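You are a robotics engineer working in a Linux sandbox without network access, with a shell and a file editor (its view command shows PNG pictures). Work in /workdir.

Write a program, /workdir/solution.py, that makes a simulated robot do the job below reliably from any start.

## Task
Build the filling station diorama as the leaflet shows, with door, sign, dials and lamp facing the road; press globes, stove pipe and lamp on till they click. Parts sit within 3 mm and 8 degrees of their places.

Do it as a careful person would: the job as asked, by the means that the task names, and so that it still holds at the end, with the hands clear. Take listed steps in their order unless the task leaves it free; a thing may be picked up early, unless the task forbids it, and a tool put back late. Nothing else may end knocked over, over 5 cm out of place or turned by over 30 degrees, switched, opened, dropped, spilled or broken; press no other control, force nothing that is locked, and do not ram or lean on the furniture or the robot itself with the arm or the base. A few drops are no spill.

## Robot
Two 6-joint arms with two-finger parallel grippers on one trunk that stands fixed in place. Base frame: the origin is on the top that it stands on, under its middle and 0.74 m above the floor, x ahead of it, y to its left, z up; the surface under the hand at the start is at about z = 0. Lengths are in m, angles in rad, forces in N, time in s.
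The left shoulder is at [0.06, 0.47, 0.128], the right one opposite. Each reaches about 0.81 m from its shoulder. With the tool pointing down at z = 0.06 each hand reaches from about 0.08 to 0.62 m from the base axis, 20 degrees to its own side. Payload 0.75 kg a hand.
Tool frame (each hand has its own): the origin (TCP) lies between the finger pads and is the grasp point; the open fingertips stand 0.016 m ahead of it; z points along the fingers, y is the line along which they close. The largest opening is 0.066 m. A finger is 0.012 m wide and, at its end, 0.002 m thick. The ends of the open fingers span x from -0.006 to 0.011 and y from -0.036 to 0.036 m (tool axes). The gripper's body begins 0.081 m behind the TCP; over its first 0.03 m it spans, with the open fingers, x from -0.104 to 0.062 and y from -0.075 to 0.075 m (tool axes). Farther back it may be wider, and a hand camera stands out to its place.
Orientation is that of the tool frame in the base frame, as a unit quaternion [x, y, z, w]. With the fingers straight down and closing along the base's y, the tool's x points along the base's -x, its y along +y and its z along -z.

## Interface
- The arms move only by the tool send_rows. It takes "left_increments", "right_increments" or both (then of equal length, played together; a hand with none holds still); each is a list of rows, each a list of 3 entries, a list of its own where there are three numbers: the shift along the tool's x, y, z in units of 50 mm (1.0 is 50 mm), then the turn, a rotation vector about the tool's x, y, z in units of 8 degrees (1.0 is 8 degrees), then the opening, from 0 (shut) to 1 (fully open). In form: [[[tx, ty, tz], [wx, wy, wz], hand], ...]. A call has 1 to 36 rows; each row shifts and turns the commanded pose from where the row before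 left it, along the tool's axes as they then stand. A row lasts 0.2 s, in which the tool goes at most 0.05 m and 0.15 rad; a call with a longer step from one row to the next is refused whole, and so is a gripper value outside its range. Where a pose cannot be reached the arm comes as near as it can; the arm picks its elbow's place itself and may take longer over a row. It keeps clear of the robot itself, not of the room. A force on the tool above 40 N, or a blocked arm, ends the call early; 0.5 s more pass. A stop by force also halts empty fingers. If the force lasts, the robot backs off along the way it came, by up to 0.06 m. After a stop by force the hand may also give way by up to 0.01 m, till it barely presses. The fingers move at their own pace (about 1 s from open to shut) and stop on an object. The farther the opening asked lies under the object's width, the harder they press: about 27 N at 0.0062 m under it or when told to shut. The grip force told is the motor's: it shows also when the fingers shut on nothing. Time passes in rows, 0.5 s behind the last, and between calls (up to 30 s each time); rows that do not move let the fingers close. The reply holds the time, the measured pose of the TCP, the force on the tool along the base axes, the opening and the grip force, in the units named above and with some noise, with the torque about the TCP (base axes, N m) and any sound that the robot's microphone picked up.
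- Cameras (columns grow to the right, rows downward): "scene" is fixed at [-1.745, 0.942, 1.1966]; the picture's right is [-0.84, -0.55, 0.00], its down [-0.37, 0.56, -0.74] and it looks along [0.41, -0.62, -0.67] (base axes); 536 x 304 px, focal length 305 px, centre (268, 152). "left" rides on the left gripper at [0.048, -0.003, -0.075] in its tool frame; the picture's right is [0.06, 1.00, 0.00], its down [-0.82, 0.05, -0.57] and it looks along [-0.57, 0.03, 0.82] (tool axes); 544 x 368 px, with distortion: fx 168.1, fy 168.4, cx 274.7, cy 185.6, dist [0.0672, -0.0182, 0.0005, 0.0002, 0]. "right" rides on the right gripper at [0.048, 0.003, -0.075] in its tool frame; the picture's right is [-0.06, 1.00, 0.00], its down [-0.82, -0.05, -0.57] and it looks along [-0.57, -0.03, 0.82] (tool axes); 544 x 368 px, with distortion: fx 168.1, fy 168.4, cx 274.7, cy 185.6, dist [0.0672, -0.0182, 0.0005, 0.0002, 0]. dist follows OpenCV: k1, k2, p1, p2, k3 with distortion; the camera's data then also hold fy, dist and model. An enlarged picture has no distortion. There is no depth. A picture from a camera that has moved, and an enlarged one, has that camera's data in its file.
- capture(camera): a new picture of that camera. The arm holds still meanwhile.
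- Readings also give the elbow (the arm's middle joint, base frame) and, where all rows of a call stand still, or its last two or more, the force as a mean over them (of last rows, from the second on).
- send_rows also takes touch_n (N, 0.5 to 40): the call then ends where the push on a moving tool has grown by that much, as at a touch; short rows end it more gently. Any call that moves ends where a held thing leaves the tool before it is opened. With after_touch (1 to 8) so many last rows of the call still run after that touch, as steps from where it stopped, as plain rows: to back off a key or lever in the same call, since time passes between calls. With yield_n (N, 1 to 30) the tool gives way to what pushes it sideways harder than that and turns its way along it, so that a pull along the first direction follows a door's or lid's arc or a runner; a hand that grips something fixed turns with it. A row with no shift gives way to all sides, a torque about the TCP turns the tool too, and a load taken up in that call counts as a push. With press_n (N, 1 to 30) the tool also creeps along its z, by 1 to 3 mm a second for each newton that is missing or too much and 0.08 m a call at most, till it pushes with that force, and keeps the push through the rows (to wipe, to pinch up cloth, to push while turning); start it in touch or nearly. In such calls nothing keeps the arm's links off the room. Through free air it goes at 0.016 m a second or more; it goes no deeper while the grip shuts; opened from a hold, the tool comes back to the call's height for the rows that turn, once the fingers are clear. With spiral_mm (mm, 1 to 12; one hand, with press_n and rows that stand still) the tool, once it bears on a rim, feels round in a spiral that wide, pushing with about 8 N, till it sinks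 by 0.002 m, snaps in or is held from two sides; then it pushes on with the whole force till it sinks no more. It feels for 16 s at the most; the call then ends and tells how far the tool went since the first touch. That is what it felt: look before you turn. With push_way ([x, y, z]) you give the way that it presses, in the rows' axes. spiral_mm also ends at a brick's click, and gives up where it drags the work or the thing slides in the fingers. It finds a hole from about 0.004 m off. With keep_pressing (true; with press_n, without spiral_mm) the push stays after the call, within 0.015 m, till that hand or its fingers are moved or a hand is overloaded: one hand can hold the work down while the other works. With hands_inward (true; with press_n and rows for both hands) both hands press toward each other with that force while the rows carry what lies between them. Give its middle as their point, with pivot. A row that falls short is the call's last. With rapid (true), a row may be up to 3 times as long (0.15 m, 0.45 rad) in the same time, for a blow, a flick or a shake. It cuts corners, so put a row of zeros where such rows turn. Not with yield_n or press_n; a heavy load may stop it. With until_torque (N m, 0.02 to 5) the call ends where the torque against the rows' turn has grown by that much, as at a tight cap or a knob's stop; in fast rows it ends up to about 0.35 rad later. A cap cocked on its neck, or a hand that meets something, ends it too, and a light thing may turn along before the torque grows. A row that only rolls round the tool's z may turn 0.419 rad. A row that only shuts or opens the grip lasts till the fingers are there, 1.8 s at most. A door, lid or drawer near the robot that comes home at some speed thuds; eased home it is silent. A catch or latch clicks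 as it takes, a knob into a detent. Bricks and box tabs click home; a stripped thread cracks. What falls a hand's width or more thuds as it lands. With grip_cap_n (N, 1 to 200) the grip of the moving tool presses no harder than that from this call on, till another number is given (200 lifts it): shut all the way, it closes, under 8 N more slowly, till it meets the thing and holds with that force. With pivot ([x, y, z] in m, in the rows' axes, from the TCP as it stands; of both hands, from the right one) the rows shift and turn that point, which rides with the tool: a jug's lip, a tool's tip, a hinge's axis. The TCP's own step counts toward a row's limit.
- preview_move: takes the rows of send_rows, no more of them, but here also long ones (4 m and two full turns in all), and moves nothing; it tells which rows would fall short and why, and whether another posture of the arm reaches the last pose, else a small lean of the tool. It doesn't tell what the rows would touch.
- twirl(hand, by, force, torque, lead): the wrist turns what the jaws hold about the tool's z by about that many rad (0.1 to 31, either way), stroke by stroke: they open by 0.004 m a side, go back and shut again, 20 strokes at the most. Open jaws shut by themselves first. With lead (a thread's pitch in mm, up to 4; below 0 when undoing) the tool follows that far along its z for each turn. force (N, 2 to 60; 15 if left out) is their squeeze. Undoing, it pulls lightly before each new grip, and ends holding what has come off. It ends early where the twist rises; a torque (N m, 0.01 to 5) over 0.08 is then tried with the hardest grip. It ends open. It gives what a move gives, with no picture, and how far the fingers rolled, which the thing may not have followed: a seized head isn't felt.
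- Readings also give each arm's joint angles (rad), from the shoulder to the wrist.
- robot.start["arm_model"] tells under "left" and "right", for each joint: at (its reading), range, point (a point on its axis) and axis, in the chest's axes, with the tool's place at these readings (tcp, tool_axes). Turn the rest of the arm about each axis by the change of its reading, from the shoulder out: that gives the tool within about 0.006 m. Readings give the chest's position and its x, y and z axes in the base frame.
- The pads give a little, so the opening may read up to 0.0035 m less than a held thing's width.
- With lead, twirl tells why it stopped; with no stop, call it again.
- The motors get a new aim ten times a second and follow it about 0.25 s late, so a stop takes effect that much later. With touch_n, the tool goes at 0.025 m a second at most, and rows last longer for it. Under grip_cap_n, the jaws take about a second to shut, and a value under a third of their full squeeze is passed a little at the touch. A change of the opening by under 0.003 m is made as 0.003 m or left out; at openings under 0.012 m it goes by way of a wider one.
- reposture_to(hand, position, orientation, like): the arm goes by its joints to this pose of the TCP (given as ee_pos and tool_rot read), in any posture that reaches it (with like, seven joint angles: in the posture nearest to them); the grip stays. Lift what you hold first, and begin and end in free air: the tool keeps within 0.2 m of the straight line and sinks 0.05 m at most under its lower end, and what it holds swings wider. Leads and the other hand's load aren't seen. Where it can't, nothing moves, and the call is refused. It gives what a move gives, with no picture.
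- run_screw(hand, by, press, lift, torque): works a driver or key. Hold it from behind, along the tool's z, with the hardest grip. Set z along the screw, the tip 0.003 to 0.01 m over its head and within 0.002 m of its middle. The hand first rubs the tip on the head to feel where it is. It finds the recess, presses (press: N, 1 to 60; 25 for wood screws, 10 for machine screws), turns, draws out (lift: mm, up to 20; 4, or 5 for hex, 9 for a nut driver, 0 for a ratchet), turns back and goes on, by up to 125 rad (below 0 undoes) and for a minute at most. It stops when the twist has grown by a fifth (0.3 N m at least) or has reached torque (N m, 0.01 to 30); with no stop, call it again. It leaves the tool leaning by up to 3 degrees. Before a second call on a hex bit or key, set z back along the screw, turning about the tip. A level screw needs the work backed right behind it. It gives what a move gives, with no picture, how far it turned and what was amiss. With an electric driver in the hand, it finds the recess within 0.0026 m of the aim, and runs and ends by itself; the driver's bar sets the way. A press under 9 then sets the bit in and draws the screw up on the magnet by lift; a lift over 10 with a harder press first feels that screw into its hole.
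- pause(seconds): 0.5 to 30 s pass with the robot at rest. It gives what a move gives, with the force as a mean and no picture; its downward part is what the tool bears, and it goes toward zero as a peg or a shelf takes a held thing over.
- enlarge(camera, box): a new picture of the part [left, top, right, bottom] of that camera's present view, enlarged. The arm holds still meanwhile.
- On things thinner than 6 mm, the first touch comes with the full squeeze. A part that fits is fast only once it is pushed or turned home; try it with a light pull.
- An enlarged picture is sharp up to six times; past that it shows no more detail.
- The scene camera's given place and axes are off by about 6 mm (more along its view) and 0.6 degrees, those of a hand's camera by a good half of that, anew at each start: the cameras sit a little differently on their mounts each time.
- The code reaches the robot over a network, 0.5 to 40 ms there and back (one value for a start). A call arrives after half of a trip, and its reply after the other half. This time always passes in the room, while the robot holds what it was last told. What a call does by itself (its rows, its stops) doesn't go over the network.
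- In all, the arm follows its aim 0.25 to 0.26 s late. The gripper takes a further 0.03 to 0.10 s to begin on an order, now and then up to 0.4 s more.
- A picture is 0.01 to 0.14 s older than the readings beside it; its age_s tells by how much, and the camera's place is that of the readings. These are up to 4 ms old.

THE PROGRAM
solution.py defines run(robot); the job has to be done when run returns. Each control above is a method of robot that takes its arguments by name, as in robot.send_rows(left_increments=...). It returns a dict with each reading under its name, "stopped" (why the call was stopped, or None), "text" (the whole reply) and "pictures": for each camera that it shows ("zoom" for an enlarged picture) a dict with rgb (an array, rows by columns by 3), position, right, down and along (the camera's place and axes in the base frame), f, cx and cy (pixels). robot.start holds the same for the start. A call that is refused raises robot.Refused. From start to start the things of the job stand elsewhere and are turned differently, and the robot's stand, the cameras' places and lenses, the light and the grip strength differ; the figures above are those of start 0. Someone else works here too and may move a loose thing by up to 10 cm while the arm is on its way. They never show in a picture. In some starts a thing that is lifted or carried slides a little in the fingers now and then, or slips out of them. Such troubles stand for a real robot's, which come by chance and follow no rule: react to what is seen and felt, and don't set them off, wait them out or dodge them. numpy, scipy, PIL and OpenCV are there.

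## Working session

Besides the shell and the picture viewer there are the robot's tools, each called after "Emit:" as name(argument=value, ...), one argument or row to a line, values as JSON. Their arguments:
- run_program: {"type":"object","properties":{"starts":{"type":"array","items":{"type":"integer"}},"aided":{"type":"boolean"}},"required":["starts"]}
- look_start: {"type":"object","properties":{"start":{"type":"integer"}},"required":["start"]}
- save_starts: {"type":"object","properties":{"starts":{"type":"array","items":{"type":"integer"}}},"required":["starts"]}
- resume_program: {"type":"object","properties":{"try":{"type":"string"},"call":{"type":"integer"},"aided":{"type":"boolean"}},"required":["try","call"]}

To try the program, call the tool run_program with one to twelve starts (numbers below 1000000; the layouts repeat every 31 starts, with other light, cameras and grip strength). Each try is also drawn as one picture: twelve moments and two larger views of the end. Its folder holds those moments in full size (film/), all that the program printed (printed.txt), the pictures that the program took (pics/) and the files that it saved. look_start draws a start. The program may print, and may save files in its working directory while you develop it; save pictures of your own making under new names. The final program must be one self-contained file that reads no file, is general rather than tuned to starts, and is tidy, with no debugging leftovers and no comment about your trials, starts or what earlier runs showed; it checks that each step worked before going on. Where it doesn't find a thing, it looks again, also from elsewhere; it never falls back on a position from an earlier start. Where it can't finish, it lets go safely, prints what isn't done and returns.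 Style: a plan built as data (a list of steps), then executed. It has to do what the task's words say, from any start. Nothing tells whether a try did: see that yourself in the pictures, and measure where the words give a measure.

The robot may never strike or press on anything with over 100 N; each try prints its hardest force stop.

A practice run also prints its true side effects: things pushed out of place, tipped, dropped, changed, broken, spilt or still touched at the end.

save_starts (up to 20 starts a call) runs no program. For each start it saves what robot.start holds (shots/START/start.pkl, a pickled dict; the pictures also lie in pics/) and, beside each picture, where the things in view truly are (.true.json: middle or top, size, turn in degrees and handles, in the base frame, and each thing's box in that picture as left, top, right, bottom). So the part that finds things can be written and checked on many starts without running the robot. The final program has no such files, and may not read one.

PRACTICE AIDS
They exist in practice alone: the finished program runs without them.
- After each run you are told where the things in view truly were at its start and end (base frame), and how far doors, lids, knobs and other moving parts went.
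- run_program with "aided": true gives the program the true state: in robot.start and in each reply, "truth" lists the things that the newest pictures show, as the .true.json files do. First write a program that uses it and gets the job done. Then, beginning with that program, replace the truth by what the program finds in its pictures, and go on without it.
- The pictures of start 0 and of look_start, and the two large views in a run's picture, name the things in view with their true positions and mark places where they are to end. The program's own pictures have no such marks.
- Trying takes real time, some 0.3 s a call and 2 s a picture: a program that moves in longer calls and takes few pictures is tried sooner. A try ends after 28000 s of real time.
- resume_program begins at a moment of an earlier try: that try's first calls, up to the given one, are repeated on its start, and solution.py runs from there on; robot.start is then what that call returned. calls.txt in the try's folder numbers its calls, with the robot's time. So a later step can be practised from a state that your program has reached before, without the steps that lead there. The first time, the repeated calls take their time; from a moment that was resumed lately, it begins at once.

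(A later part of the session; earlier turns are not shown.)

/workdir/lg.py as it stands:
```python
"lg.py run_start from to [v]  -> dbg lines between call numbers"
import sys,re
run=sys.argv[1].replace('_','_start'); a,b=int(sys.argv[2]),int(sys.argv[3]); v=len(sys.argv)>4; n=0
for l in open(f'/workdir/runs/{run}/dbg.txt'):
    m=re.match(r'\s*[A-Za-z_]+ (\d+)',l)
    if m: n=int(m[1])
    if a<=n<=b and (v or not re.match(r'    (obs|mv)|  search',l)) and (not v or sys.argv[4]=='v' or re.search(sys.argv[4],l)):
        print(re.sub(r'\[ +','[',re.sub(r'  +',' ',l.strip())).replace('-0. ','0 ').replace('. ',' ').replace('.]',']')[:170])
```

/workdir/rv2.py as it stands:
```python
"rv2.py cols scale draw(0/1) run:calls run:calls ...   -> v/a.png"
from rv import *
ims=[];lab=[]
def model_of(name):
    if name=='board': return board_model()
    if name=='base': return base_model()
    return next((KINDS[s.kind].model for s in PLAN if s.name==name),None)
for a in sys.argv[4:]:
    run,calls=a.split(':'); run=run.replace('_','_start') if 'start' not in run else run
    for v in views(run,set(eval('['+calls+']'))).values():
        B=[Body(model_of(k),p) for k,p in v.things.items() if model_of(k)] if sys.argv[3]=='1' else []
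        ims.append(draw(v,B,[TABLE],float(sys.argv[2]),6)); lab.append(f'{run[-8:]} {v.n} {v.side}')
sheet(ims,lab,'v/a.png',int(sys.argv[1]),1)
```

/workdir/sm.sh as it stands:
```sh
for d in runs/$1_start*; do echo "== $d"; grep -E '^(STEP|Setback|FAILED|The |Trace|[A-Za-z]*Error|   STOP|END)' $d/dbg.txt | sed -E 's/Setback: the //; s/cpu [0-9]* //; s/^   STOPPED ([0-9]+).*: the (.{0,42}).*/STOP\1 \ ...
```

Emit:
run_program(
  starts=[0,5,9,12],
)

```text
start 0: the program ran to its end; ended at 1320 s after 855 calls; force stops 0; side effects: none; picture: runs/018_start0/film.png
truly, at the start (base frame, m): shop counter middle [0.271, 0.322, 0.024], turned -171.0 degrees; brick back wall middle [0.477, 0.261, 0.047], turned -90.0 degrees; brick side wall middle [0.405, 0.286, 0.047], turned -90.0 degrees; brick side wall middle [0.333, 0.286, 0.047], turned -90.0 degrees; shop front middle [0.345, 0.166, 0.047], turned 0.0 degrees; flat roof middle [0.475, -0.284, 0.02], turned 96.0 degrees; garage sign middle [0.477, 0.151, 0.024], turned -90.0 degrees; pump island middle [0.36, -0.304, 0.019], turned 86.0 degrees; red petrol pump middle [0.162, -0.326, 0.009], turned 96.0 degrees; yellow petrol pump middle [0.249, -0.313, 0.04], turned 29.0 degrees; oil drum middle [0.267, -0.358, 0.025], turned -119.0 degrees; picket fence middle [0.247, 0.146, 0.029], turned -90.0 degrees; stove pipe middle [0.325, -0.413, 0.017], turned 108.0 degrees; pump globe middle [0.336, 0.199, 0.018], turned 69.0 degrees; pump globe middle [0.26, -0.005, 0.018], turned -153.0 degrees; street lamp middle [0.22, -0.412, 0.013], turned -174.0 degrees
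truly, at the end (base frame, m): brick side wall middle [0.417, -0.044, 0.063], turned 180.0 degrees; brick side wall middle [0.417, 0.056, 0.063], turned 180.0 degrees; shop front middle [0.385, 0.006, 0.063], turned -90.0 degrees; flat roof middle [0.416, 0.006, 0.112], turned -90.0 degrees; garage sign middle [0.477, 0.151, 0.024], turned -90.0 degrees; pump island middle [0.329, -0.114, 0.035], turned 90.0 degrees; red petrol pump middle [0.162, -0.326, 0.009], turned 96.0 degrees; yellow petrol pump middle [0.33, -0.137, 0.067], turned -89.0 degrees; oil drum middle [0.422, -0.091, 0.041], turned 71.0 degrees; picket fence middle [0.247, 0.142, 0.029], turned -90.0 degrees; stove pipe middle [0.436, -0.034, 0.129], turned 90.0 degrees; pump globe middle [0.336, 0.199, 0.018], turned 69.0 degrees; pump globe middle [0.33, -0.137, 0.104], turned 45.0 degrees; street lamp middle [0.387, -0.177, 0.078], turned -90.0 degrees; diorama base middle [0.376, -0.059, 0.059], turned -90.0 degrees; blue project board middle [0.365, -0.059, 0.01], turned -90.0 degrees
missing ['sign', 'fence', 'red pump', "red pump's globe"]

start 5: the program ran to its end; ended at 1106 s after 637 calls; force stops 0; side effects: none; picture: runs/018_start5/film.png
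truly, at the start (base frame, m): shop counter middle [0.319, 0.256, 0.024], turned 100.0 degrees; brick back wall middle [0.427, 0.211, 0.047], turned -90.0 degrees; brick side wall middle [0.355, 0.236, 0.047], turned -90.0 degrees; brick side wall middle [0.283, 0.236, 0.047], turned -90.0 degrees; shop front middle [0.295, 0.116, 0.047], turned 0.0 degrees; flat roof middle [0.407, -0.359, 0.02], turned -88.0 degrees; garage sign middle [0.427, 0.101, 0.024], turned -90.0 degrees; pump island middle [0.291, -0.316, 0.019], turned 126.0 degrees; red petrol pump middle [0.192, -0.155, 0.04], turned -116.0 degrees; yellow petrol pump middle [0.212, -0.36, 0.04], turned 30.0 degrees; oil drum middle [0.239, -0.489, 0.025], turned 36.0 degrees; picket fence middle [0.197, 0.096, 0.029], turned -90.0 degrees; stove pipe middle [0.33, -0.47, 0.017], turned 37.0 degrees; pump globe middle [0.174, -0.088, 0.018], turned 85.0 degrees; pump globe middle [0.173, -0.301, 0.018], turned 146.0 degrees; street lamp middle [0.463, -0.454, 0.013], turned 49.0 degrees
truly, at the end (base frame, m): brick side wall middle [0.367, -0.094, 0.063], turned 0.0 degrees; brick side wall middle [0.367, 0.006, 0.063], turned -180.0 degrees; shop front middle [0.335, -0.044, 0.063], turned -90.0 degrees; flat roof middle [0.366, -0.044, 0.112], turned -90.0 degrees; garage sign middle [0.335, -0.044, 0.125], turned -90.0 degrees; pump island middle [0.279, -0.164, 0.035], turned 90.0 degrees; red petrol pump middle [0.28, -0.141, 0.067], turned -91.0 degrees; yellow petrol pump middle [0.28, -0.187, 0.067], turned -90.0 degrees; oil drum middle [0.371, -0.141, 0.041], turned -27.0 degrees; picket fence middle [0.401, -0.189, 0.045], turned 90.0 degrees; stove pipe middle [0.33, -0.47, 0.017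], turned 37.0 degrees; pump globe middle [0.28, -0.187, 0.104], turned 75.0 degrees; pump globe middle [0.28, -0.141, 0.104], turned 109.0 degrees; street lamp middle [0.337, -0.226, 0.078], turned -93.0 degrees; diorama base middle [0.325, -0.109, 0.059], turned -90.0 degrees; blue project board middle [0.315, -0.109, 0.01], turned -90.0 degrees
missing ['stove pipe']

start 9: the program ran to its end; ended at 987 s after 629 calls; force stops 0; side effects: none; picture: runs/018_start9/film.png
truly, at the start (base frame, m): shop counter middle [0.177, 0.346, 0.024], turned -4.0 degrees; brick back wall middle [0.427, 0.311, 0.047], turned -90.0 degrees; brick side wall middle [0.355, 0.336, 0.047], turned -90.0 degrees; brick side wall middle [0.283, 0.336, 0.047], turned -90.0 degrees; shop front middle [0.295, 0.216, 0.047], turned 0.0 degrees; flat roof middle [0.407, -0.259, 0.02], turned -88.0 degrees; garage sign middle [0.427, 0.201, 0.024], turned -90.0 degrees; pump island middle [0.31, -0.254, 0.019], turned 86.0 degrees; red petrol pump middle [0.188, -0.25, 0.04], turned 80.0 degrees; yellow petrol pump middle [0.201, -0.163, 0.04], turned 74.0 degrees; oil drum middle [0.256, -0.389, 0.025], turned 89.0 degrees; picket fence middle [0.197, 0.196, 0.029], turned -90.0 degrees; stove pipe middle [0.44, -0.386, 0.017], turned -134.0 degrees; pump globe middle [0.231, 0.187, 0.018], turned -29.0 degrees; pump globe middle [0.181, -0.111, 0.018], turned 134.0 degrees; street lamp middle [0.37, -0.403, 0.013], turned -31.0 degrees
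truly, at the end (base frame, m): brick side wall middle [0.366, 0.006, 0.063], turned 180.0 degrees; shop front middle [0.335, 0.056, 0.063], turned -90.0 degrees; flat roof middle [0.366, 0.056, 0.112], turned -90.0 degrees; garage sign middle [0.335, 0.055, 0.125], turned -90.0 degrees; pump island middle [0.279, -0.064, 0.035], turned -90.0 degrees; red petrol pump middle [0.28, -0.041, 0.067], turned -90.0 degrees; yellow petrol pump middle [0.279, -0.087, 0.067], turned -90.0 degrees; oil drum middle [0.371, -0.041, 0.041], turned 13.0 degrees; picket fence middle [0.401, -0.089, 0.045], turned -90.0 degrees; stove pipe middle [0.386, 0.016, 0.129], turned 102.0 degrees; pump globe middle [0.28, -0.041, 0.104], turned 39.0 degrees; pump globe middle [0.279, -0.087, 0.104], turned 105.0 degrees; street lamp middle [0.337, -0.127, 0.078], turned -91.0 degrees
missing []

start 12: the program ran to its end; ended at 1326 s after 806 calls; force stops 0; side effects: none; picture: runs/018_start12/film.png
truly, at the start (base frame, m): shop counter middle [0.19, 0.335, 0.01], turned 123.0 degrees; brick back wall middle [0.477, 0.311, 0.047], turned -90.0 degrees; brick side wall middle [0.405, 0.336, 0.047], turned -90.0 degrees; brick side wall middle [0.333, 0.336, 0.047], turned -90.0 degrees; shop front middle [0.345, 0.216, 0.047], turned 0.0 degrees; flat roof middle [0.457, -0.259, 0.02], turned -88.0 degrees; garage sign middle [0.477, 0.201, 0.024], turned -90.0 degrees; pump island middle [0.36, -0.254, 0.019], turned 86.0 degrees; red petrol pump middle [0.246, -0.126, 0.04], turned 33.0 degrees; yellow petrol pump middle [0.179, -0.087, 0.009], turned 99.0 degrees; oil drum middle [0.335, -0.369, 0.025], turned 12.0 degrees; picket fence middle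 [0.247, 0.196, 0.029], turned -90.0 degrees; stove pipe middle [0.467, -0.351, 0.017], turned 84.0 degrees; pump globe middle [0.193, 0.105, 0.009], turned 77.0 degrees; pump globe middle [0.278, -0.241, 0.018], turned 36.0 degrees; street lamp middle [0.234, -0.363, 0.017], turned -81.0 degrees
truly, at the end (base frame, m): shop counter middle [0.419, 0.056, 0.04], turned 90.0 degrees; brick side wall middle [0.416, 0.106, 0.063], turned 180.0 degrees; brick side wall middle [0.416, 0.006, 0.063], turned 180.0 degrees; shop front middle [0.385, 0.056, 0.063], turned -90.0 degrees; flat roof middle [0.416, 0.056, 0.112], turned -90.0 degrees; garage sign middle [0.386, 0.056, 0.125], turned -90.0 degrees; pump island middle [0.329, -0.064, 0.035], turned -90.0 degrees; red petrol pump middle [0.329, -0.041, 0.067], turned -90.0 degrees; yellow petrol pump middle [0.329, -0.087, 0.067], turned -90.0 degrees; oil drum middle [0.421, -0.041, 0.041], turned -151.0 degrees; picket fence middle [0.451, -0.089, 0.045], turned -90.0 degrees; stove pipe middle [0.436, 0.016, 0.129], turned -178.0 degrees; pump globe middle [0.329, -0.087, 0.104], turned 103.0 degrees; pump globe middle [0.329, -0.041, 0.104], turned -47.0 degrees; street lamp middle [0.386, -0.127, 0.078], turned -91.0 degrees
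missing []
```

```bash
cd /workdir; bash sm.sh 018; grep -h END runs/018_*/dbg.txt | cut -c1-200
```

```text
== runs/018_start0
 332 sign|Setback: it is not clear how the sign lies.|right arm finds no clear way.|sign does not go in.|sign does not go in.|sign does not go in.|sign is not where it was thought to be.|FAILED sign
 697 fence|Setback: no way to grip and carry the fence.|Setback: no way to grip and carry the fence.|Setback: no way to grip and carry the fence.|Setback: no way to grip and carry the fence.|Setback: no way to grip and carry the fence.|Setback: no way to grip and carry the fence.|Setback: no way to grip and carry the fence.|FAILED fence
 733 red pump|left arm finds no clear way.|left arm finds no clear way.|left arm finds no clear way.|left arm finds no clear way.|left arm finds no clear way.|left arm finds no clear way.|left arm finds no clear way.|FAILED red pump
 818 yellow pump's globe|END 855 {'send_rows': [596, 851.9330096244812], 'capture': [|

== runs/018_start12
 278 roof|roof has slid too far in the fingers.
 602 lamp|right arm cannot reach there.
 660 red pump's globe|red pump's globe is not where it was thought to be.
 709 yellow pump's globe|left arm cannot reach there.|left arm cannot reach there.|yellow pump's globe is not where it was thought to be.|END 806 {'send_rows': [546, 751.4849007129669], 'capture': [|

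== runs/018_start5
 263 roof|roof does not show before the fingers.
 307 stove pipe|left arm finds no clear way.|left arm finds no clear way.|left arm finds no clear way.|left arm finds no clear way.|left arm finds no clear way.|left arm finds no clear way.|left arm finds no clear way.|FAILED stove pipe
 599 yellow pump's globe|END 637 {'send_rows': [448, 650.8695693016052], 'capture': [|

== runs/018_start9
 589 yellow pump's globe|END 629 {'send_rows': [442, 585.4540817737579], 'capture': [|

END 855 t1320 cpu 236 {'send_rows': [596, 851.9330096244812], 'capture': [48, 27.806000471115112], 'enlarge': [211, 121.94182634353638]}
END 806 t1326 cpu 195 {'send_rows': [546, 751.4849007129669], 'capture': [46, 25.812846183776855], 'enlarge': [214, 103.16898345947266]}
END 637 t1106 cpu 255 {'send_rows': [448, 650.8695693016052], 'capture': [26, 14.713780403137207], 'enlarge': [163, 78.13131856918335]}
END 629 t987 cpu 121 {'send_rows': [442, 585.4540817737579], 'capture': [26, 15.810259580612183], 'enlarge': [161, 80.80491495132446]}
```

```bash
cd /workdir && python lg.py 018_0 332 470 | cut -c1-150 | head -110
```

```text
check 332 t498 None offset [0 0.1 -0.1 0 0 0.1] sd
STEP 332 t498 cpu 87 sign
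plan 332 t498 sign left 5.2 tilt 12 az -88 cam up > tilt 12 az -91 cam up final [0 0 21] w5 d9
grip 335 t511 66.0 -> 66.0 F 0.1 moved [-0.1 0 0.1 0 0 0 ]
weigh sign -0.72 -> 0.59 REVERSED
confirm 338 t521 sign 0.26/0.32/0.53 0.26/0.40/0.48 moved [3.1 1.4 0.3 -2.7 -4.3 178.7]
plan 338 t521 sign left 5.4 tilt 15 az 84 cam up > tilt 12 az -91 cam up final [0 0 21] w5 d9
weigh sign -1.13 -> 0.54 REVERSED
confirm 341 t532 sign 0.42/0.37/0.60 0.42/0.37/0.60 moved [-7.9 -5.3 0 -0.9 3.7 -179.1]
plan 341 t532 sign left 5.2 tilt 12 az -99 cam up > tilt 12 az -90 cam up final [0 0 21] w5 d9
weigh sign -0.87 -> 0.33 REVERSED
confirm 344 t543 sign 0.26/0.45/0.52 0.24/0.30/0.54 moved [7.6 -1.5 0.9 -4.2 -1.5 179.3]
plan 344 t543 sign left 5.5 tilt 14 az 70 cam up > tilt 12 az -91 cam up final [0 0 21] w5 d9
weigh sign -1.20 -> 0.87 REVERSED
confirm 347 t553 sign 0.42/0.46/0.67 0.40/0.43/0.65 moved [-4.5 -2.2 -0.5 1.7 -1.4 -179.5]
Setback: it is not clear how the sign lies.
grip 348 t555 14.0 -> 13.9 F 0.1 moved [0.5 -0.1 1.4 0 0 0 ]
plan 349 t556 sign left 5.7 tilt 14 az -104 cam lo > tilt 12 az -91 cam lo final [0 0 21] w5 d12
weigh sign 1.20 -> 2.07
confirm 351 t558 sign 0.28/0.21/0.57 0.36/0.24/0.61 moved [-0.9 -1 -0.2 1.4 -4.4 0.1]
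confirm 353 t560 sign 0.28/0.22/0.58 0.53/0.25/0.73 0.36/0.24/0.61 0.55/0.24/0.76 moved [-0.1 0 0.7 2.5 2.6 0.3]
grip 362 t568 0.0 -> 4.0 F 27.1 moved [0.8 -0.2 -0.6 0.2 0.2 0 ]
regain 364 t570 sign sup 0.37 sh 0.68 n 62 moved [0.4 0 0.4 1.8 1.9 0.4]
regain 367 t574 sign sup 0.34 sh 0.71 n 59 moved [-0.1 0.3 0.8 0.3 0.1 -0.1]
watch 367 t574 True offset [-1.4 1.9 37.3 0.1 0.1 -0.2] sd [0.25 0.55 1.13 0.96 0.47 0.28]
Setback: the right arm finds no clear way.
regain 371 t576 sign sup 0.18 sh 0.71 n 60 moved [-0.1 0.4 0.7 -0.1 -0.1 0.3]
watch 371 t576 True offset [-0.1 0.1 33.8 0 0.1 0.3] sd [0.26 0.6 1.06 1 0.49 0.29]
stand_by 372 t584 right az -150 out 129 up 51
regain 373 t584 sign sup 0.00 sh 0.31 n 161 moved [0 0 0 0 0 0]
watch 373 t584 False offset [0 -0.4 36.1 0.1 -0.1 0.2] sd [0.3 0.61 1.06 1 0.49 0.29]
regain 375 t586 sign sup 0.00 sh 0.37 n 174 moved [0 0 0 0 0 0]
watch 375 t586 False offset [0.9 0 12.1 0 0 0 ] sd [0.64 0.8 1.26 1.22 0.72 0.4 ]
regain 376 t586 sign sup 0.17 sh 0.70 n 60 moved [0 0.1 0.1 0 -0.1 0 ]
watch 376 t586 True offset [0.5 0 11.5 0 0.1 0 ] sd [0.23 0.55 0.88 0.87 0.44 0.26]
peck 381 t593 False offset [0 0.5 6.4 0.1 -0.2 0.2] sd
peck 384 t596 False offset [0.7 0.3 7.7 0.1 -0.1 0.1] sd
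peck 389 t600 False offset [1.5 0.3 6.6 0.3 -0.4 0.2] sd
peck 394 t605 False offset [0.3 0 7 -0.1 -0.2 -0.2] sd
bear 396 t606 [0 0 0] read [-7.2 10.5 -4.1] moved [0 -0.2 2.3 -0.2 0 0.1] {}
regain 397 t606 sign sup 0.00 sh 0.26 n 170 moved [0 0 0 0 0 0]
watch 397 t606 False offset [0.3 0.1 16 0.1 -0.3 -0.2] sd [1.08 1.5 1.69 2.19 1.54 0.83]
regain 398 t606 sign sup 0.16 sh 0.69 n 60 moved [0 -0.2 0 -1.3 0.4 -0.2]
watch 398 t606 True offset [0.7 -0.2 16.5 -0.3 -1.6 -0.3] sd [0.26 0.64 0.95 0.92 0.51 0.3 ]
peck 403 t613 False offset [-0.7 0.1 7.9 0.2 -0.6 0 ] sd
peck 408 t617 False offset [1.9 0.1 8 0.4 -0.7 -0.6] sd
peck 413 t621 False offset [-0.6 0.1 8 0.2 -0.3 0.6] sd
peck 415 t623 False offset [1.1 0.1 6.8 -0.2 -0.4 -0.6] sd
bear 417 t625 [0 0 0] read [-8.1 11.1 -4.5] moved [-0.2 -0.7 2.8 -0.1 -0.1 0 ] {}
regain 418 t625 sign sup 0.00 sh 0.35 n 173 moved [0 0 0 0 0 0]
watch 418 t625 False offset [0.7 0.1 14.6 -0.1 0 -0.2] sd [1.17 1.57 1.81 2.2 1.57 0.83]
regain 419 t625 sign sup 0.17 sh 0.70 n 58 moved [0 -0.2 -0.2 -1.3 0.5 -0.1]
watch 419 t625 True offset [1 0.1 14 -0.6 -1.3 -0.3] sd [0.26 0.66 0.99 0.98 0.51 0.32]
peck 424 t632 False offset [2.8 2.4 13.9 1 -1.1 -0.1] sd
peck 429 t636 False offset [0.7 1.4 10.1 0.2 -0.2 0 ] sd
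peck 433 t640 False offset [2.8 -1.4 9 0.4 -0.5 -0.3] sd
peck 438 t644 False offset [-0.2 -0.2 8.2 0.4 -0.7 -0.5] sd
bear 440 t646 [0 0 0] read [-6 7 0.5] moved [0.1 -0.4 0.2 0.1 0.3 0 ] {}
regain 441 t646 sign sup 0.00 sh 0.40 n 172 moved [0 0 0 0 0 0]
watch 441 t646 False offset [0.4 -0.1 8.9 -0.3 0 -0.2] sd [1.16 1.57 1.82 2.23 1.57 0.83]
regain 442 t646 sign sup 0.26 sh 0.72 n 58 moved [0 -0.6 0.3 -0.2 -0.3 -0.4]
watch 442 t646 True offset [1.1 0 8.9 0.1 -0.1 -0.6] sd [0.25 0.63 1.22 0.99 0.49 0.3 ]
Setback: the sign does not go in.
regain 447 t660 sign sup 0.39 sh 0.69 n 60 moved [0 0.6 0.6 1.2 -0.3 0.2]
bear 455 t669 [0 0 0] read [-1.5 1.8 -1.6] moved [0 -0.1 0.1 0 0 0.1] {}
grip 456 t670 14.0 -> 13.9 F 0.1 moved [0.2 -0.2 0 -0.1 0.1 -0.1]
plan 457 t672 sign right 6.5 tilt 18 az 90 cam up > tilt 18 az 89 cam up final [0 0 21] w5 d9
grip 459 t678 66.0 -> 66.0 F 0.1 moved [0 -0.3 0 0 0 0 ]
weigh sign -0.62 -> 1.45
confirm 462 t688 sign 0.31/0.36/0.59 0.31/0.36/0.59 moved [-3.5 3.3 0.3 0 -0.2 -0.2]
confirm 464 t690 sign 0.31/0.36/0.58 0.61/0.24/0.80 0.31/0.36/0.59 0.60/0.24/0.80 moved [3.6 -3.3 0.1 0.7 -0.5 0.1]
grip 470 t696 0.0 -> 4.0 F 27.1 moved [0.2 -0.2 0.7 -0.1 -0.1 0.1]
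```

```bash
cd /workdir && timeout 200 python rv2.py 3 0.8 1 018_0:338,341,344,351,353,373
```

```text
(no output)
```

View /workdir/v/a.png

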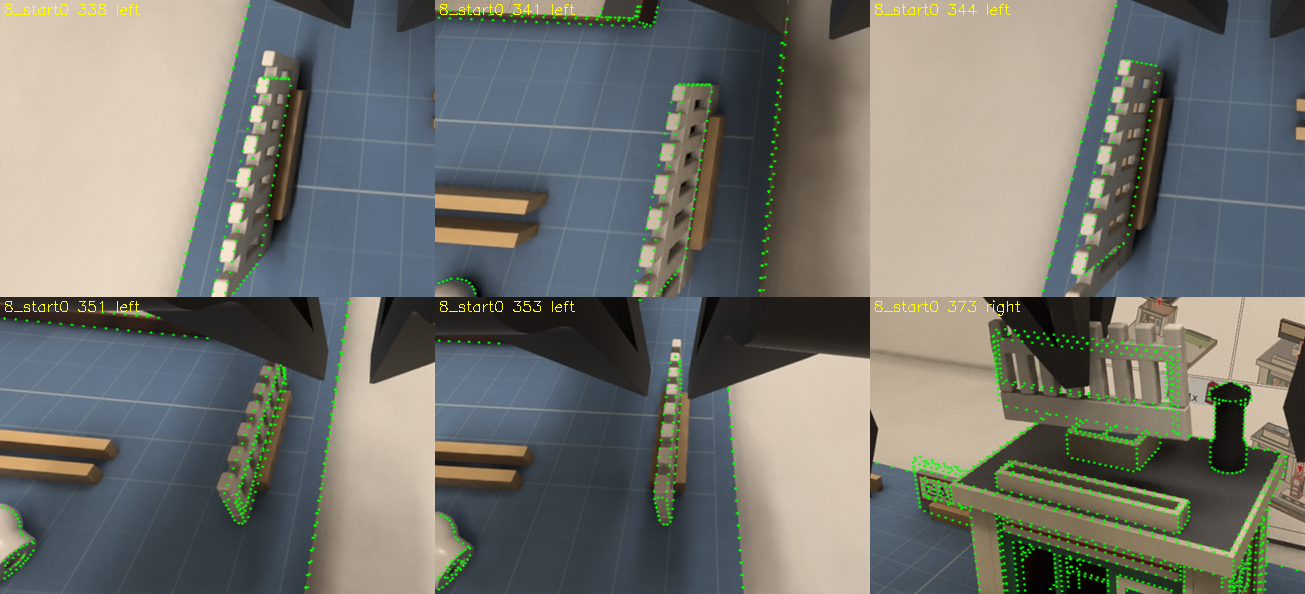

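```bash
cd /workdir && for s in 0 5 9 12; do echo == $s; awk '/^STEP/{exit} {print}' runs/018_start$s/dbg.txt | grep -E 'search' | sed -E 's/  +/ /g; s/\. / /g; s/\.\]/]/g' | cut -c1-190; done | grep -E '==|fence|sign' ; for s in 0 5 9 12; do awk '/^STEP/{exit} {print}' runs/018_start$s/dbg.txt | grep seek | awk '{printf "%s ", $(NF>0?4:1)} {for(i=5;i<=NF;i++) if($i ~ /^[0-9]\.[0-9][0-9]$/) printf "%s|", $i}'; echo; done
```

```text
== 0
 search 37 fence [478 155 29] up1.0 e0.32 c0.19 | [248 162 29] up1.0 e0.32 c0.15
 search 37 sign [248 142 24] up1.0 e0.42 c0.28 | [218 380 15] up1.0 e0.00 c-0.16 | [160 33 15] up1.0 e0.00 c-0.23
 search 73 fence [478 154 28] up1.0 e0.34 c0.15
 search 109 fence [478 150 29] up1.0 e0.33 c0.12
== 5
 search 37 fence [191 100 29] up1.0 e0.45 c0.22 | [ 178 -483 20] up1.0 e0.20 c0.18 | [ 177 -491 25] up1.0 e0.20 c0.08
 search 37 sign [420 107 24] up1.0 e0.60 c0.24 | [ 157 -531 15] up1.0 e0.47 c0.23 | [ 161 -526 15] up1.0 e0.47 c0.21
== 9
 search 39 fence [198 197 29] up1.0 e0.48 c0.32 | [426 200 28] up1.0 e0.35 c0.23
 search 39 sign [427 201 24] up1.0 e0.58 c0.27 | [ 170 -117 24] up1.0 e0.13 c-0.16 | [ 170 -117 24] up1.0 e0.10 c-0.16
== 12
 search 37 fence [253 195 29] up1.0 e0.48 c0.34 | [482 200 29] up1.0 e0.30 c0.16 | [513 299 29] up1.0 e0.05 c0.04
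 search 37 sign [483 194 24] up1.0 e0.60 c0.26 | [ 90 -124 15] up1.0 e0.00 c-0.03 | [ 82 -120 15] up1.0 e0.00 c-0.06
shop 0.40|back 0.96|left 0.77|right 0.76|roof 1.00|red 0.80|yellow 0.65|oil 0.92|counter 0.91|pump 1.15|lamp 0.99|fence 0.41|sign 0.57|stove 1.06|red 1.16|yellow 0.76|shop 0.50|fence 0.41|fence 0.39|
shop 0.52|back 1.02|left 0.81|right 0.81|roof 1.09|red 0.68|yellow 0.77|oil 0.92|counter 1.05|pump 1.23|lamp 0.62|fence 0.56|sign 0.72|stove 0.88|red 1.08|yellow 0.83|
shop 0.51|back 1.02|left 0.74|right 0.73|roof 1.06|red 0.62|yellow 0.79|oil 0.93|counter 0.94|pump 1.21|lamp 0.84|fence 0.64|sign 0.71|stove 1.00|red 1.08|yellow 0.88|
shop 0.43|back 1.03|left 0.68|right 0.67|roof 0.98|red 0.69|yellow 0.73|oil 0.94|counter 0.75|pump 1.09|lamp 0.91|fence 0.65|sign 0.73|stove 1.02|red 0.96|yellow 0.71|shop 0.51|
```

```bash
cd /workdir && cat t33.py t34.py | head -70; ls v/*.pkl; ls -d runs/0{10,11,15,16,18}_* | tr '\n' ' '; du -sh runs; df -h /workdir | tail -1
```

```text
"offline stock-taking on logged scans: t33.py run run ..."
from rp import *
def scan_room(run):
    r=Replay(run); room=Room(r)
    for s in PLAN: room.parts.append(Part(room,s))
    V=set_out(room); sup=[]
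    for c in r.calls:
        if c[0]>29 and not run.startswith(('010','011')) or c[2] not in('send_rows','capture','enlarge'): break
        if c[2]=='send_rows': room.call('send_rows')
        else:
            arm=room.arms[c[3]['camera']]; r.n=r.calls.index(c); v=room.view(arm,list(getattr(r,c[2])()['pictures'].values())[0]); room.orient(v); v.n=c[0]
            if c[2]!='capture' or (run.startswith(('010','011')) and c[0]>27) or (not run.startswith(('010','011')) and c[0] in(15,29)): V.append(v)
    return room,V
def report(room,st):
    W=true_board(st)@inv(room.board.pose); out=[]
    for p in room.parts:
        tr=[x for x in truth(st%31) if x['name']==TN[p.step.kind]]
        if not p.found: out.append(p.name+' NOT FOUND'); continue
        e=min([norm(apply(W,p.middle)-x['centre']) for x in tr] or [-.001])*1000
        if e>5 or e<0: out.append(f'{p.name} {e:.0f}')
    return out
if __name__=='__main__':
  for run in sys.argv[1:]:
    run=run.replace('_','_start'); t=time.time(); room,V=scan_room(run); t1=time.time()-t; take_stock(room,V)
    print(run,len(V),'base',(gap(room.base.pose,room.board.pose@shift(y=.01),room.base.middle)[[0,1,5]]*[1000,1000,57.3]).round(1),report(room,int(run.split('start')[1])),'%.0f %.0fs'%(t1,time.time()-t),flush=True)
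"t34.py run kinds : candidates of the search"
from t33 import *
run=sys.argv[1].replace('_','_start'); st=int(run.split('start')[1]); room,V=scan_room(run); W=true_board(st)@inv(room.board.pose)
old=lib.search
def search2(kind,clues,known,ground,area,count):
    name=[k for k,K in KINDS.items() if K is kind or (K.racked and K.in_rack is kind)][0]
    if name in sys.argv[2].split(','):
      tr=[x for x in truth(st%31) if x['name']==TN[name]]; print(name,[x['centre'] for x in tr])
      for poses in guess(kind,clues,known,area,ground,count):
        near=best_clues(kind.model,poses[0],clues,3)
        if near:
            f=max((examine(kind,p,near[0],known,ground) for p in poses),key=lambda f:f.merit); more=" ".join("%.2f/%.2f"%(g.edges,g.colour) for g in [examine(kind,f.pose,c,known,ground) for c in near[1:]]); pts=apply(f.pose,skin(kind.model)[0])
            print('  ',(apply(W@f.pose,kind.model.middle)*1e3).round(),'up%.1f e%.2f c%.2f'%(f.pose[2,2],f.edges,f.colour),[(i,float(x)) for i,b in enumerate(known) if (x:=np.mean(clearance([b],pts)<-2.5*MM))>0],more,[V.index(c.view) for c in near])
    return old(kind,clues,known,ground,area,count)
lib.search=search2; take_stock(room,V)
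v/010_start0.pkl
v/011_start1.pkl
v/011_start14.pkl
v/011_start2.pkl
v/011_start21.pkl
v/011_start25.pkl
v/011_start30.pkl
v/011_start4.pkl
v/011_start9.pkl
v/P.pkl
v/loc.pkl
v/t41.pkl
runs/010_start0 runs/011_start1 runs/011_start14 runs/011_start2 runs/011_start21 runs/011_start25 runs/011_start30 runs/011_start4 runs/011_start9 runs/015_start0 runs/015_start1 runs/015_start30 runs/015_start9 runs/016_start0 runs/016_start1 runs/016_start30 runs/016_start9 runs/018_start0 runs/018_start12 runs/018_start5 runs/018_start9 4.3G	runs
/dev/vda        252G  6.4G   75G   8% /
```

```bash
cd /workdir && python lg.py 018_5 263 315 | cut -c1-150 | grep -vE '^(grip|bear|regain)' | head -32; echo; python lg.py 018_12 278 345 | cut -c1-150 | grep -vE '^(bear)'| head -32
```

```text
weigh shop front 1.20 -> 4.94
check 263 t394 None offset [0.1 0.2 -0.2 0.4 0.3 0.1] sd
STEP 263 t394 cpu 86 roof
plan 263 t394 roof right 4.5 tilt 0 az 14 cam up > tilt 0 az -5 cam lo final [-2 11 18] w26 d9
confirm 268 t415 roof 0.74/0.87/0.98 0.74/0.87/0.98 moved [-0.5 -0.4 0.5 0.4 -0.3 0.2]
confirm 270 t416 roof 0.74/0.87/0.98 0.68/0.80/0.96 0.27/0.45/0.47 0.33/0.49/0.50 moved [0.1 -0.3 -0.5 -0.3 0.2 0 ]
Setback: the roof does not show before the fingers.
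plan 274 t421 roof right 4.6 tilt 6 az 92 cam lo > tilt 6 az 93 cam lo final [-2 11 18] w26 d9
confirm 277 t430 roof 0.08/-0.24/0.28 0.58/0.72/0.83 moved [-21.8 20.3 0.6 0.5 0.6 -1.6]
plan 277 t430 roof right 4.6 tilt 7 az 96 cam lo > tilt 6 az 93 cam lo final [-2 11 18] w26 d9
confirm 279 t432 roof 0.59/0.77/0.91 0.30/0.58/0.60 moved [0 0.1 -0.1 -0.4 0 0 ]
confirm 281 t434 roof 0.59/0.77/0.91 0.62/0.72/0.95 0.59/0.77/0.91 0.62/0.72/0.95 moved [-0.1 1 0.2 -0.1 -0.4 0.2]
watch 291 t444 True offset [1.9 2.7 32.4 -0.1 -0.2 -0.3] sd [0.62 0.85 0.62 0.24 0.37 0.21]
stand_by 293 t456 left az 170 out 129 up 50
watch 294 t456 True offset [1 2.8 32.3 -0.1 -0.2 -0.2] sd [0.41 0.24 0.28 0.13 0.15 0.14]
watch 296 t457 True offset [-0.8 -1.8 10.9 -0.3 -0.2 -0.2] sd [0.44 0.21 0.29 0.14 0.15 0.16]
watch 297 t457 True offset [-0.8 -1.9 11 -0.2 -0.2 -0.2] sd [0.39 0.21 0.27 0.13 0.15 0.13]
peck 302 t462 True offset [0.6 0.5 2.7 0.2 -0.1 0 ] sd
slide_home 303 t463 True offset [0.4 0.3 -0.3 0 0.3 0.1] sd
check 307 t467 None offset [0.3 -0.1 -0.1 0 0 -0.1] sd
STEP 307 t467 cpu 93 stove pipe
plan 307 t467 stove pipe right 30.9 tilt 8 az 28 cam up > tilt 2 az 90 cam up station [0 0 6] w15 d12
Setback: the left arm finds no clear way.
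plan 309 t485 stove pipe right 33.4 tilt 8 az 28 cam up > tilt 2 az 90 cam up station [0 0 6] w15 d12
Setback: the left arm finds no clear way.
plan 311 t501 stove pipe right 35.9 tilt 8 az 28 cam up > tilt 2 az 90 cam up station [0 0 6] w15 d12
Setback: the left arm finds no clear way.
plan 312 t516 stove pipe right 38.4 tilt 8 az 28 cam up > tilt 2 az 90 cam up station [0 0 6] w15 d12
Setback: the left arm finds no clear way.
plan 313 t530 stove pipe right 40.9 tilt 8 az 28 cam up > tilt 2 az 90 cam up station [0 0 6] w15 d12
Setback: the left arm finds no clear way.
plan 314 t544 stove pipe right 43.4 tilt 8 az 28 cam up > tilt 2 az 90 cam up station [0 0 6] w15 d12

regain 278 t443 shop front sup 0.49 sh 0.92 n 246 moved [0.1 -0.4 -0.1 0.1 -0.4 -0.1]
weigh shop front 1.20 -> 5.71
check 278 t443 None offset [0.3 0.4 -0.1 0.4 0.2 -0.1] sd
STEP 278 t443 cpu 96 roof
plan 278 t443 roof right 7.0 tilt 25 az 88 cam up > tilt 24 az 88 cam up final [-2 11 18] w26 d12
grip 281 t455 66.0 -> 65.3 F 0.0 moved [-0.4 -0.1 0 -0.1 -0.1 0 ]
confirm 283 t462 roof 0.42/0.71/0.91 0.42/0.71/0.91 moved [-0.8 0 1.3 -0.6 1.1 0 ]
confirm 285 t464 roof 0.42/0.71/0.91 0.55/0.82/0.91 0.42/0.71/0.91 0.55/0.82/0.91 moved [-0.4 -0.1 0 0.2 -0.2 0 ]
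grip 292 t471 0.0 -> 24.9 F 32.4 moved [0.4 -0.9 0 -0.1 0.1 0.1]
regain 294 t473 roof sup 0.53 sh 0.95 n 223 moved [-0.2 -0.1 0.5 0.1 0 0 ]
regain 297 t477 roof sup 0.43 sh 0.87 n 230 moved [0.1 0.3 -0.1 3.2 -0.7 -0.3]
watch 297 t477 True offset [-1.7 -0.7 18.2 -0.1 1.2 -0.7] sd [0.58 0.98 0.7 0.26 0.34 0.21]
stand_by 299 t486 left az 170 out 128 up 50
regain 300 t486 roof sup 0.66 sh 0.87 n 291 moved [-3.3 -4.4 0.6 0.7 -0.1 -0.8]
watch 300 t486 True offset [1.2 -3.8 18.8 0.2 2.2 -1.4] sd [0.6 0.26 0.34 0.16 0.16 0.19]
Setback: the roof has slid too far in the fingers.
regain 305 t500 roof sup 0.66 sh 0.95 n 223 moved [2.9 4.3 -0.8 -0.7 0.2 0.9]
grip 314 t510 35.1 -> 34.8 F 0.0 moved [0.6 0.1 -0.1 0 0.3 0.2]
plan 315 t512 roof right 7.0 tilt 30 az 90 cam lo > tilt 30 az 88 cam lo final [-2 11 18] w26 d12
confirm 318 t521 roof 0.58/0.62/0.91 0.58/0.62/0.91 moved [0.1 -0.2 1 0 -0.3 0 ]
confirm 320 t523 roof 0.58/0.62/0.91 0.50/0.53/0.84 0.58/0.62/0.91 0.50/0.53/0.84 moved [0.1 0.1 0.6 0.6 0.2 0 ]
grip 330 t532 0.0 -> 24.9 F 33.0 moved [-0.3 -0.2 -0.2 0.1 -0.1 0.1]
regain 332 t534 roof sup 0.56 sh 0.89 n 186 moved [-0.1 0 0 0 0.1 -0.1]
regain 335 t538 roof sup 0.60 sh 0.90 n 190 moved [0 -0.1 -0.3 -0.5 0 0 ]
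watch 335 t538 False offset [0.3 -0.2 32.5 0.4 -0.5 0.2] sd [1.39 1.12 2.19 0.35 0.44 0.31]
stand_by 337 t547 left az 170 out 129 up 50
regain 338 t547 roof sup 0.68 sh 0.90 n 307 moved [0.5 -0.6 0.5 0.2 -0.1 -0.4]
watch 338 t547 True offset [0.7 0.7 33 0.5 -0.3 -0.3] sd [0.49 0.25 0.31 0.13 0.15 0.16]
regain 340 t549 roof sup 0.70 sh 0.90 n 312 moved [-0.1 0.2 0 0 0 -0.2]
watch 340 t549 True offset [0.1 -0.8 12.2 -0.2 0 -0.2] sd [0.48 0.22 0.3 0.15 0.15 0.17]
regain 341 t549 roof sup 0.57 sh 0.89 n 187 moved [0.3 0.1 -0.1 0 0 0.1]
watch 341 t549 True offset [0.1 -0.3 12.1 -0.1 0 -0.1] sd [0.42 0.23 0.29 0.13 0.15 0.16]
```

```bash
cd /workdir && python lg.py 018_12 294 305 'obs|LOOS' | cut -c1-150; echo; python lg.py 018_12 602 625 | cut -c1-150 | grep -vE '^(bear|grip)'| head -14; echo; python lg.py 018_12 660 760 | cut -c1-170 | grep -E '^(plan|Setb|STEP|confirm|seek)'
```

```text
obs 294 r f207 roof sup 0.53 sh 0.95 n 223 step [-0.2 0 0.5 0.1 0 0 ]
obs 296 r f179 base sup 0.54 sh 0.60 n 103 step [-1.2 1.2 1 0.4 0 0.2]
obs 296 r f179 board sup 0.00 sh 0.41 n 36 step [0.3 -0.4 2 0.4 -0.1 0 ]
obs 297 r f212 base sup 0.49 sh 0.56 n 96 step [0.2 -0.1 0.5 0.2 0 0.1]
obs 297 r f212 board sup 0.36 sh 0.53 n 42 step [0.5 -0.6 2.1 0.5 0 -0.1]
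obs 297 r f212 roof sup 0.43 sh 0.87 n 230 step [0.1 0.3 -0.1 3.2 -0.7 -0.3]
obs 300 l f651 base sup 0.45 sh 0.81 n 592 step [0 -0.6 0.6 0 0.1 0.1]
obs 300 l f651 board sup 0.00 sh 0.97 n 10 step [-0.5 -0.4 -0.1 0.1 -0.2 -0.1]
obs 300 l f651 roof sup 0.66 sh 0.87 n 291 step [-0.3 0 0.1 0 0.1 0 ]
obs 304 r f179 base sup 0.00 sh 0.00 n 0 step [0 0 0 0 0 0]
obs 304 r f179 board sup 0.51 sh 0.81 n 36 step [-1.1 -0.5 -0.2 -0.1 0 0.1]
obs 305 r f205 roof sup 0.66 sh 0.95 n 223 step [0 0 0 0 0 0.1]

regain 602 t947 yellow pump sup 0.64 sh 0.94 n 64 moved [-0.2 0 0.1 0.3 -0.1 -0.6]
weigh yellow pump 1.00 -> 10.18
check 602 t947 None offset [-0.2 -0.1 0.1 0 0.3 -0.6] sd
STEP 602 t947 cpu 139 lamp
plan 602 t947 lamp right 12.1 tilt 18 az -166 cam up > tilt 72 az 74 cam lo final [0 0 30] w13 d12
confirm 606 t964 lamp 0.60/0.60/0.81 0.63/0.70/0.81 moved [-2.5 20.7 -5 164 21.2 -0.4]
plan 606 t964 lamp right 21.7 tilt 30 az -170 cam up > tilt 60 az 120 cam lo station [0 0 30] w13 d12
confirm 608 t984 lamp 0.56/0.41/0.63 0.80/0.56/0.88 moved [2 -22 3.2 172.2 23.3 4.7]
plan 608 t984 lamp right 9.2 tilt 51 az -165 cam lo > tilt 36 az 89 cam up final [0 0 30] w13 d9
confirm 611 t994 lamp 0.52/0.27/0.80 0.18/0.08/0.39 moved [0.7 -0.9 1.1 14.9 5.4 -0.9]
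confirm 615 t1012 lamp 0.52/0.24/0.79 0.59/0.19/0.83 0.52/0.29/0.80 0.26/0.15/0.45 moved [-0.2 0.1 0 0 0 0 ]
Setback: the right arm cannot reach there.
plan 617 t1015 lamp right 10.5 tilt 43 az -164 cam lo > tilt 48 az 74 cam up final [0 0 30] w13 d12
confirm 621 t1033 lamp 0.60/0.36/0.81 0.61/0.36/0.81 moved [0.5 0.1 0.3 0.6 0.1 0 ]

STEP 660 t1087 cpu 166 red pump's globe
plan 660 t1087 red pump's globe right 7.1 tilt 43 az 124 cam lo > tilt 36 az 150 cam up final [0 0 17] w20 d12
confirm 664 t1108 red pump's globe 0.01/-0.87/0.12 0.04/0.00/0.31 moved [0 0 0 0 0 0]
Setback: the red pump's globe is not where it was thought to be.
seek 674 t1121 red pump's globe 0.91 [229 -168 18]
plan 674 t1121 red pump's globe right 7.2 tilt 35 az -85 cam up > tilt 42 az 150 cam lo final [0 0 17] w20 d12
confirm 676 t1129 red pump's globe 0.52/0.58/0.73 0.52/0.58/0.73 moved [-0.2 -2.6 1.3 0.4 0.2 0.3]
confirm 678 t1131 red pump's globe 0.57/0.54/0.84 0.55/0.64/0.84 0.57/0.55/0.82 0.55/0.64/0.84 moved [0 0.5 1.8 -1 0.1 -0.5]
STEP 709 t1165 cpu 177 yellow pump's globe
plan 709 t1165 yellow pump's globe left 8.3 tilt 37 az 153 cam lo > tilt 42 az -2 cam up final [0 0 17] w20 d9
confirm 713 t1178 yellow pump's globe 0.52/0.03/0.62 0.44/0.02/0.51 moved [1 1.1 1.3 -0.7 -0.4 1.1]
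confirm 715 t1181 yellow pump's globe 0.53/0.03/0.64 0.55/0.03/0.72 0.52/0.03/0.64 0.55/0.03/0.71 moved [-1.9 0.7 -1.5 0.8 1.6 -2.2]
Setback: the left arm cannot reach there.
Setback: the left arm cannot reach there.
plan 754 t1233 yellow pump's globe right 8.4 tilt 36 az 152 cam lo > tilt 42 az -1 cam up final [0 0 17] w20 d9
confirm 758 t1250 yellow pump's globe 0.33/0.02/0.34 0.33/0.02/0.35 moved [0 0 0 0 0 0]
Setback: the yellow pump's globe is not where it was thought to be.
```

```bash
cd /workdir && python lg.py 018_12 715 806 | cut -c1-170 | grep -vE '^(bear|grip)' | head -50
```

```text
confirm 715 t1181 yellow pump's globe 0.53/0.03/0.64 0.55/0.03/0.72 0.52/0.03/0.64 0.55/0.03/0.71 moved [-1.9 0.7 -1.5 0.8 1.6 -2.2]
regain 725 t1190 yellow pump's globe sup 0.87 sh 0.91 n 38 moved [0 -0.1 0.5 0.9 1.7 0.4]
regain 728 t1196 yellow pump's globe sup 0.72 sh 0.78 n 38 moved [-0.3 0 0.2 -0.7 -1.9 -1.9]
watch 728 t1196 True offset [2.8 -1.6 32.3 2 -0.3 -1.9] sd [1.92 1.68 0.95 5.37 6.22 4.18]
stand_by 729 t1201 right az -75 out 130 up 102
regain 730 t1201 yellow pump's globe sup 0.66 sh 0.85 n 19 moved [-0.3 0.2 1 -0.3 -1.4 -0.3]
watch 730 t1201 True offset [2.6 -1.2 31.1 3.4 -0.4 -3 ] sd [0.44 1.08 0.6 3.55 1.51 4.74]
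regain 732 t1202 yellow pump's globe sup 0.41 sh 0.88 n 18 moved [0.1 0 0.1 -0.6 -0.2 0.1]
watch 732 t1202 True offset [0.4 -0.3 10.3 0.2 0.4 0.3] sd [0.37 0.97 0.72 3.25 1.15 5.57]
regain 733 t1202 yellow pump's globe sup 0.74 sh 0.80 n 33 moved [0 0 0.2 -2.2 -0.5 -1 ]
watch 733 t1202 True offset [0.8 -0.3 10.5 0.8 -1.1 -0.3] sd [0.38 0.85 0.52 2.87 1.34 4.27]
peck 733 t1202 X offset [0.8 -0.3 10.5 0.8 -1.1 -0.3] sd
Setback: the left arm cannot reach there.
regain 738 t1208 yellow pump's globe sup 0.72 sh 0.78 n 38 moved [0.1 -0.1 0.2 -3.1 -2.3 0.1]
watch 738 t1208 True offset [-2.5 0.7 28.6 2.3 -3.4 0.1] sd [1.33 1.31 0.93 4.24 4.35 4.17]
stand_by 739 t1213 right az -75 out 131 up 45
regain 740 t1213 yellow pump's globe sup 0.71 sh 0.84 n 25 moved [-0.4 -0.1 -0.5 0 2.8 -0.6]
watch 740 t1213 True offset [-2.5 -0.3 30.9 -0.5 -3.7 -0.3] sd [0.47 1.22 0.36 3.87 1.73 4.74]
Setback: the left arm cannot reach there.
regain 744 t1223 yellow pump's globe sup 0.84 sh 0.88 n 37 moved [0.1 0 -0.1 2.3 -0.2 -1.8]
plan 754 t1233 yellow pump's globe right 8.4 tilt 36 az 152 cam lo > tilt 42 az -1 cam up final [0 0 17] w20 d9
confirm 758 t1250 yellow pump's globe 0.33/0.02/0.34 0.33/0.02/0.35 moved [0 0 0 0 0 0]
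Setback: the yellow pump's globe is not where it was thought to be.
seek 770 t1269 yellow pump's globe 0.49 [196 110 9]
plan 770 t1269 yellow pump's globe left 8.7 tilt 25 az 153 cam up > tilt 54 az -1 cam lo final [0 0 17] w20 d12
confirm 772 t1277 yellow pump's globe 0.61/0.01/0.67 0.61/0.01/0.68 moved [0.2 -3.1 0.6 0.1 -1.8 0.6]
confirm 774 t1280 yellow pump's globe 0.59/0.01/0.66 0.69/0.00/0.74 0.58/0.01/0.66 0.70/0.00/0.74 moved [-0.2 0.4 0.9 -0.5 1.2 0.4]
regain 781 t1286 yellow pump's globe sup 0.49 sh 0.53 n 48 moved [-0.4 0 0 1.8 0.2 1.8]
regain 784 t1293 yellow pump's globe sup 0.55 sh 0.90 n 33 moved [0.2 0 0 -1.3 -2.2 0.4]
watch 784 t1293 True offset [0.7 -1.9 28.8 2.5 -0.8 -0.2] sd [1.54 0.38 0.29 1.18 4.5 6.35]
stand_by 785 t1297 right az -75 out 130 up 52
regain 786 t1297 yellow pump's globe sup 0.59 sh 0.72 n 29 moved [0.4 0.4 1.1 -0.4 0.5 1.2]
watch 786 t1297 True offset [-0.5 -1.6 27 2.2 -0.9 1.2] sd [0.36 0.42 0.24 1.39 1.55 6.68]
regain 788 t1299 yellow pump's globe sup 0.60 sh 0.88 n 29 moved [0.3 0.1 0.5 0 -1 0 ]
watch 788 t1299 True offset [0.5 0.4 15.3 1.1 0 -0.1] sd [0.3 0.65 0.33 2.25 1.24 7.27]
regain 789 t1299 yellow pump's globe sup 0.57 sh 0.82 n 39 moved [0 0 -0.2 1.4 0.1 -1.6]
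watch 789 t1299 True offset [1.3 0.6 15.9 1.1 1.4 -0.3] sd [0.31 0.28 0.18 0.94 1.39 7.4 ]
peck 793 t1303 True offset [-0.8 -0.3 4.2 0 0.1 -0.2] sd
slide_home 795 t1304 True offset [-0.3 0.1 0.9 0.3 0.1 -0.4] sd
SOUND 798 snap
press 798 t1308 None offset [-1.3 -0.1 -0.5 0.3 0.3 -0.7] sd
check 802 t1312 None offset [0 -0.1 0.1 0.1 0.1 0.1] sd
END 806 t1326 cpu 195 {'send_rows': [546, 751.4849007129669], 'capture': [46, 25.812846183776855], 'enlarge': [214, 103.16898345947266]}
```

```bash
cd /workdir && timeout 200 python rv2.py 3 0.8 1 018_12:296,297,300,726,728,758
```

```text
(no output)
```

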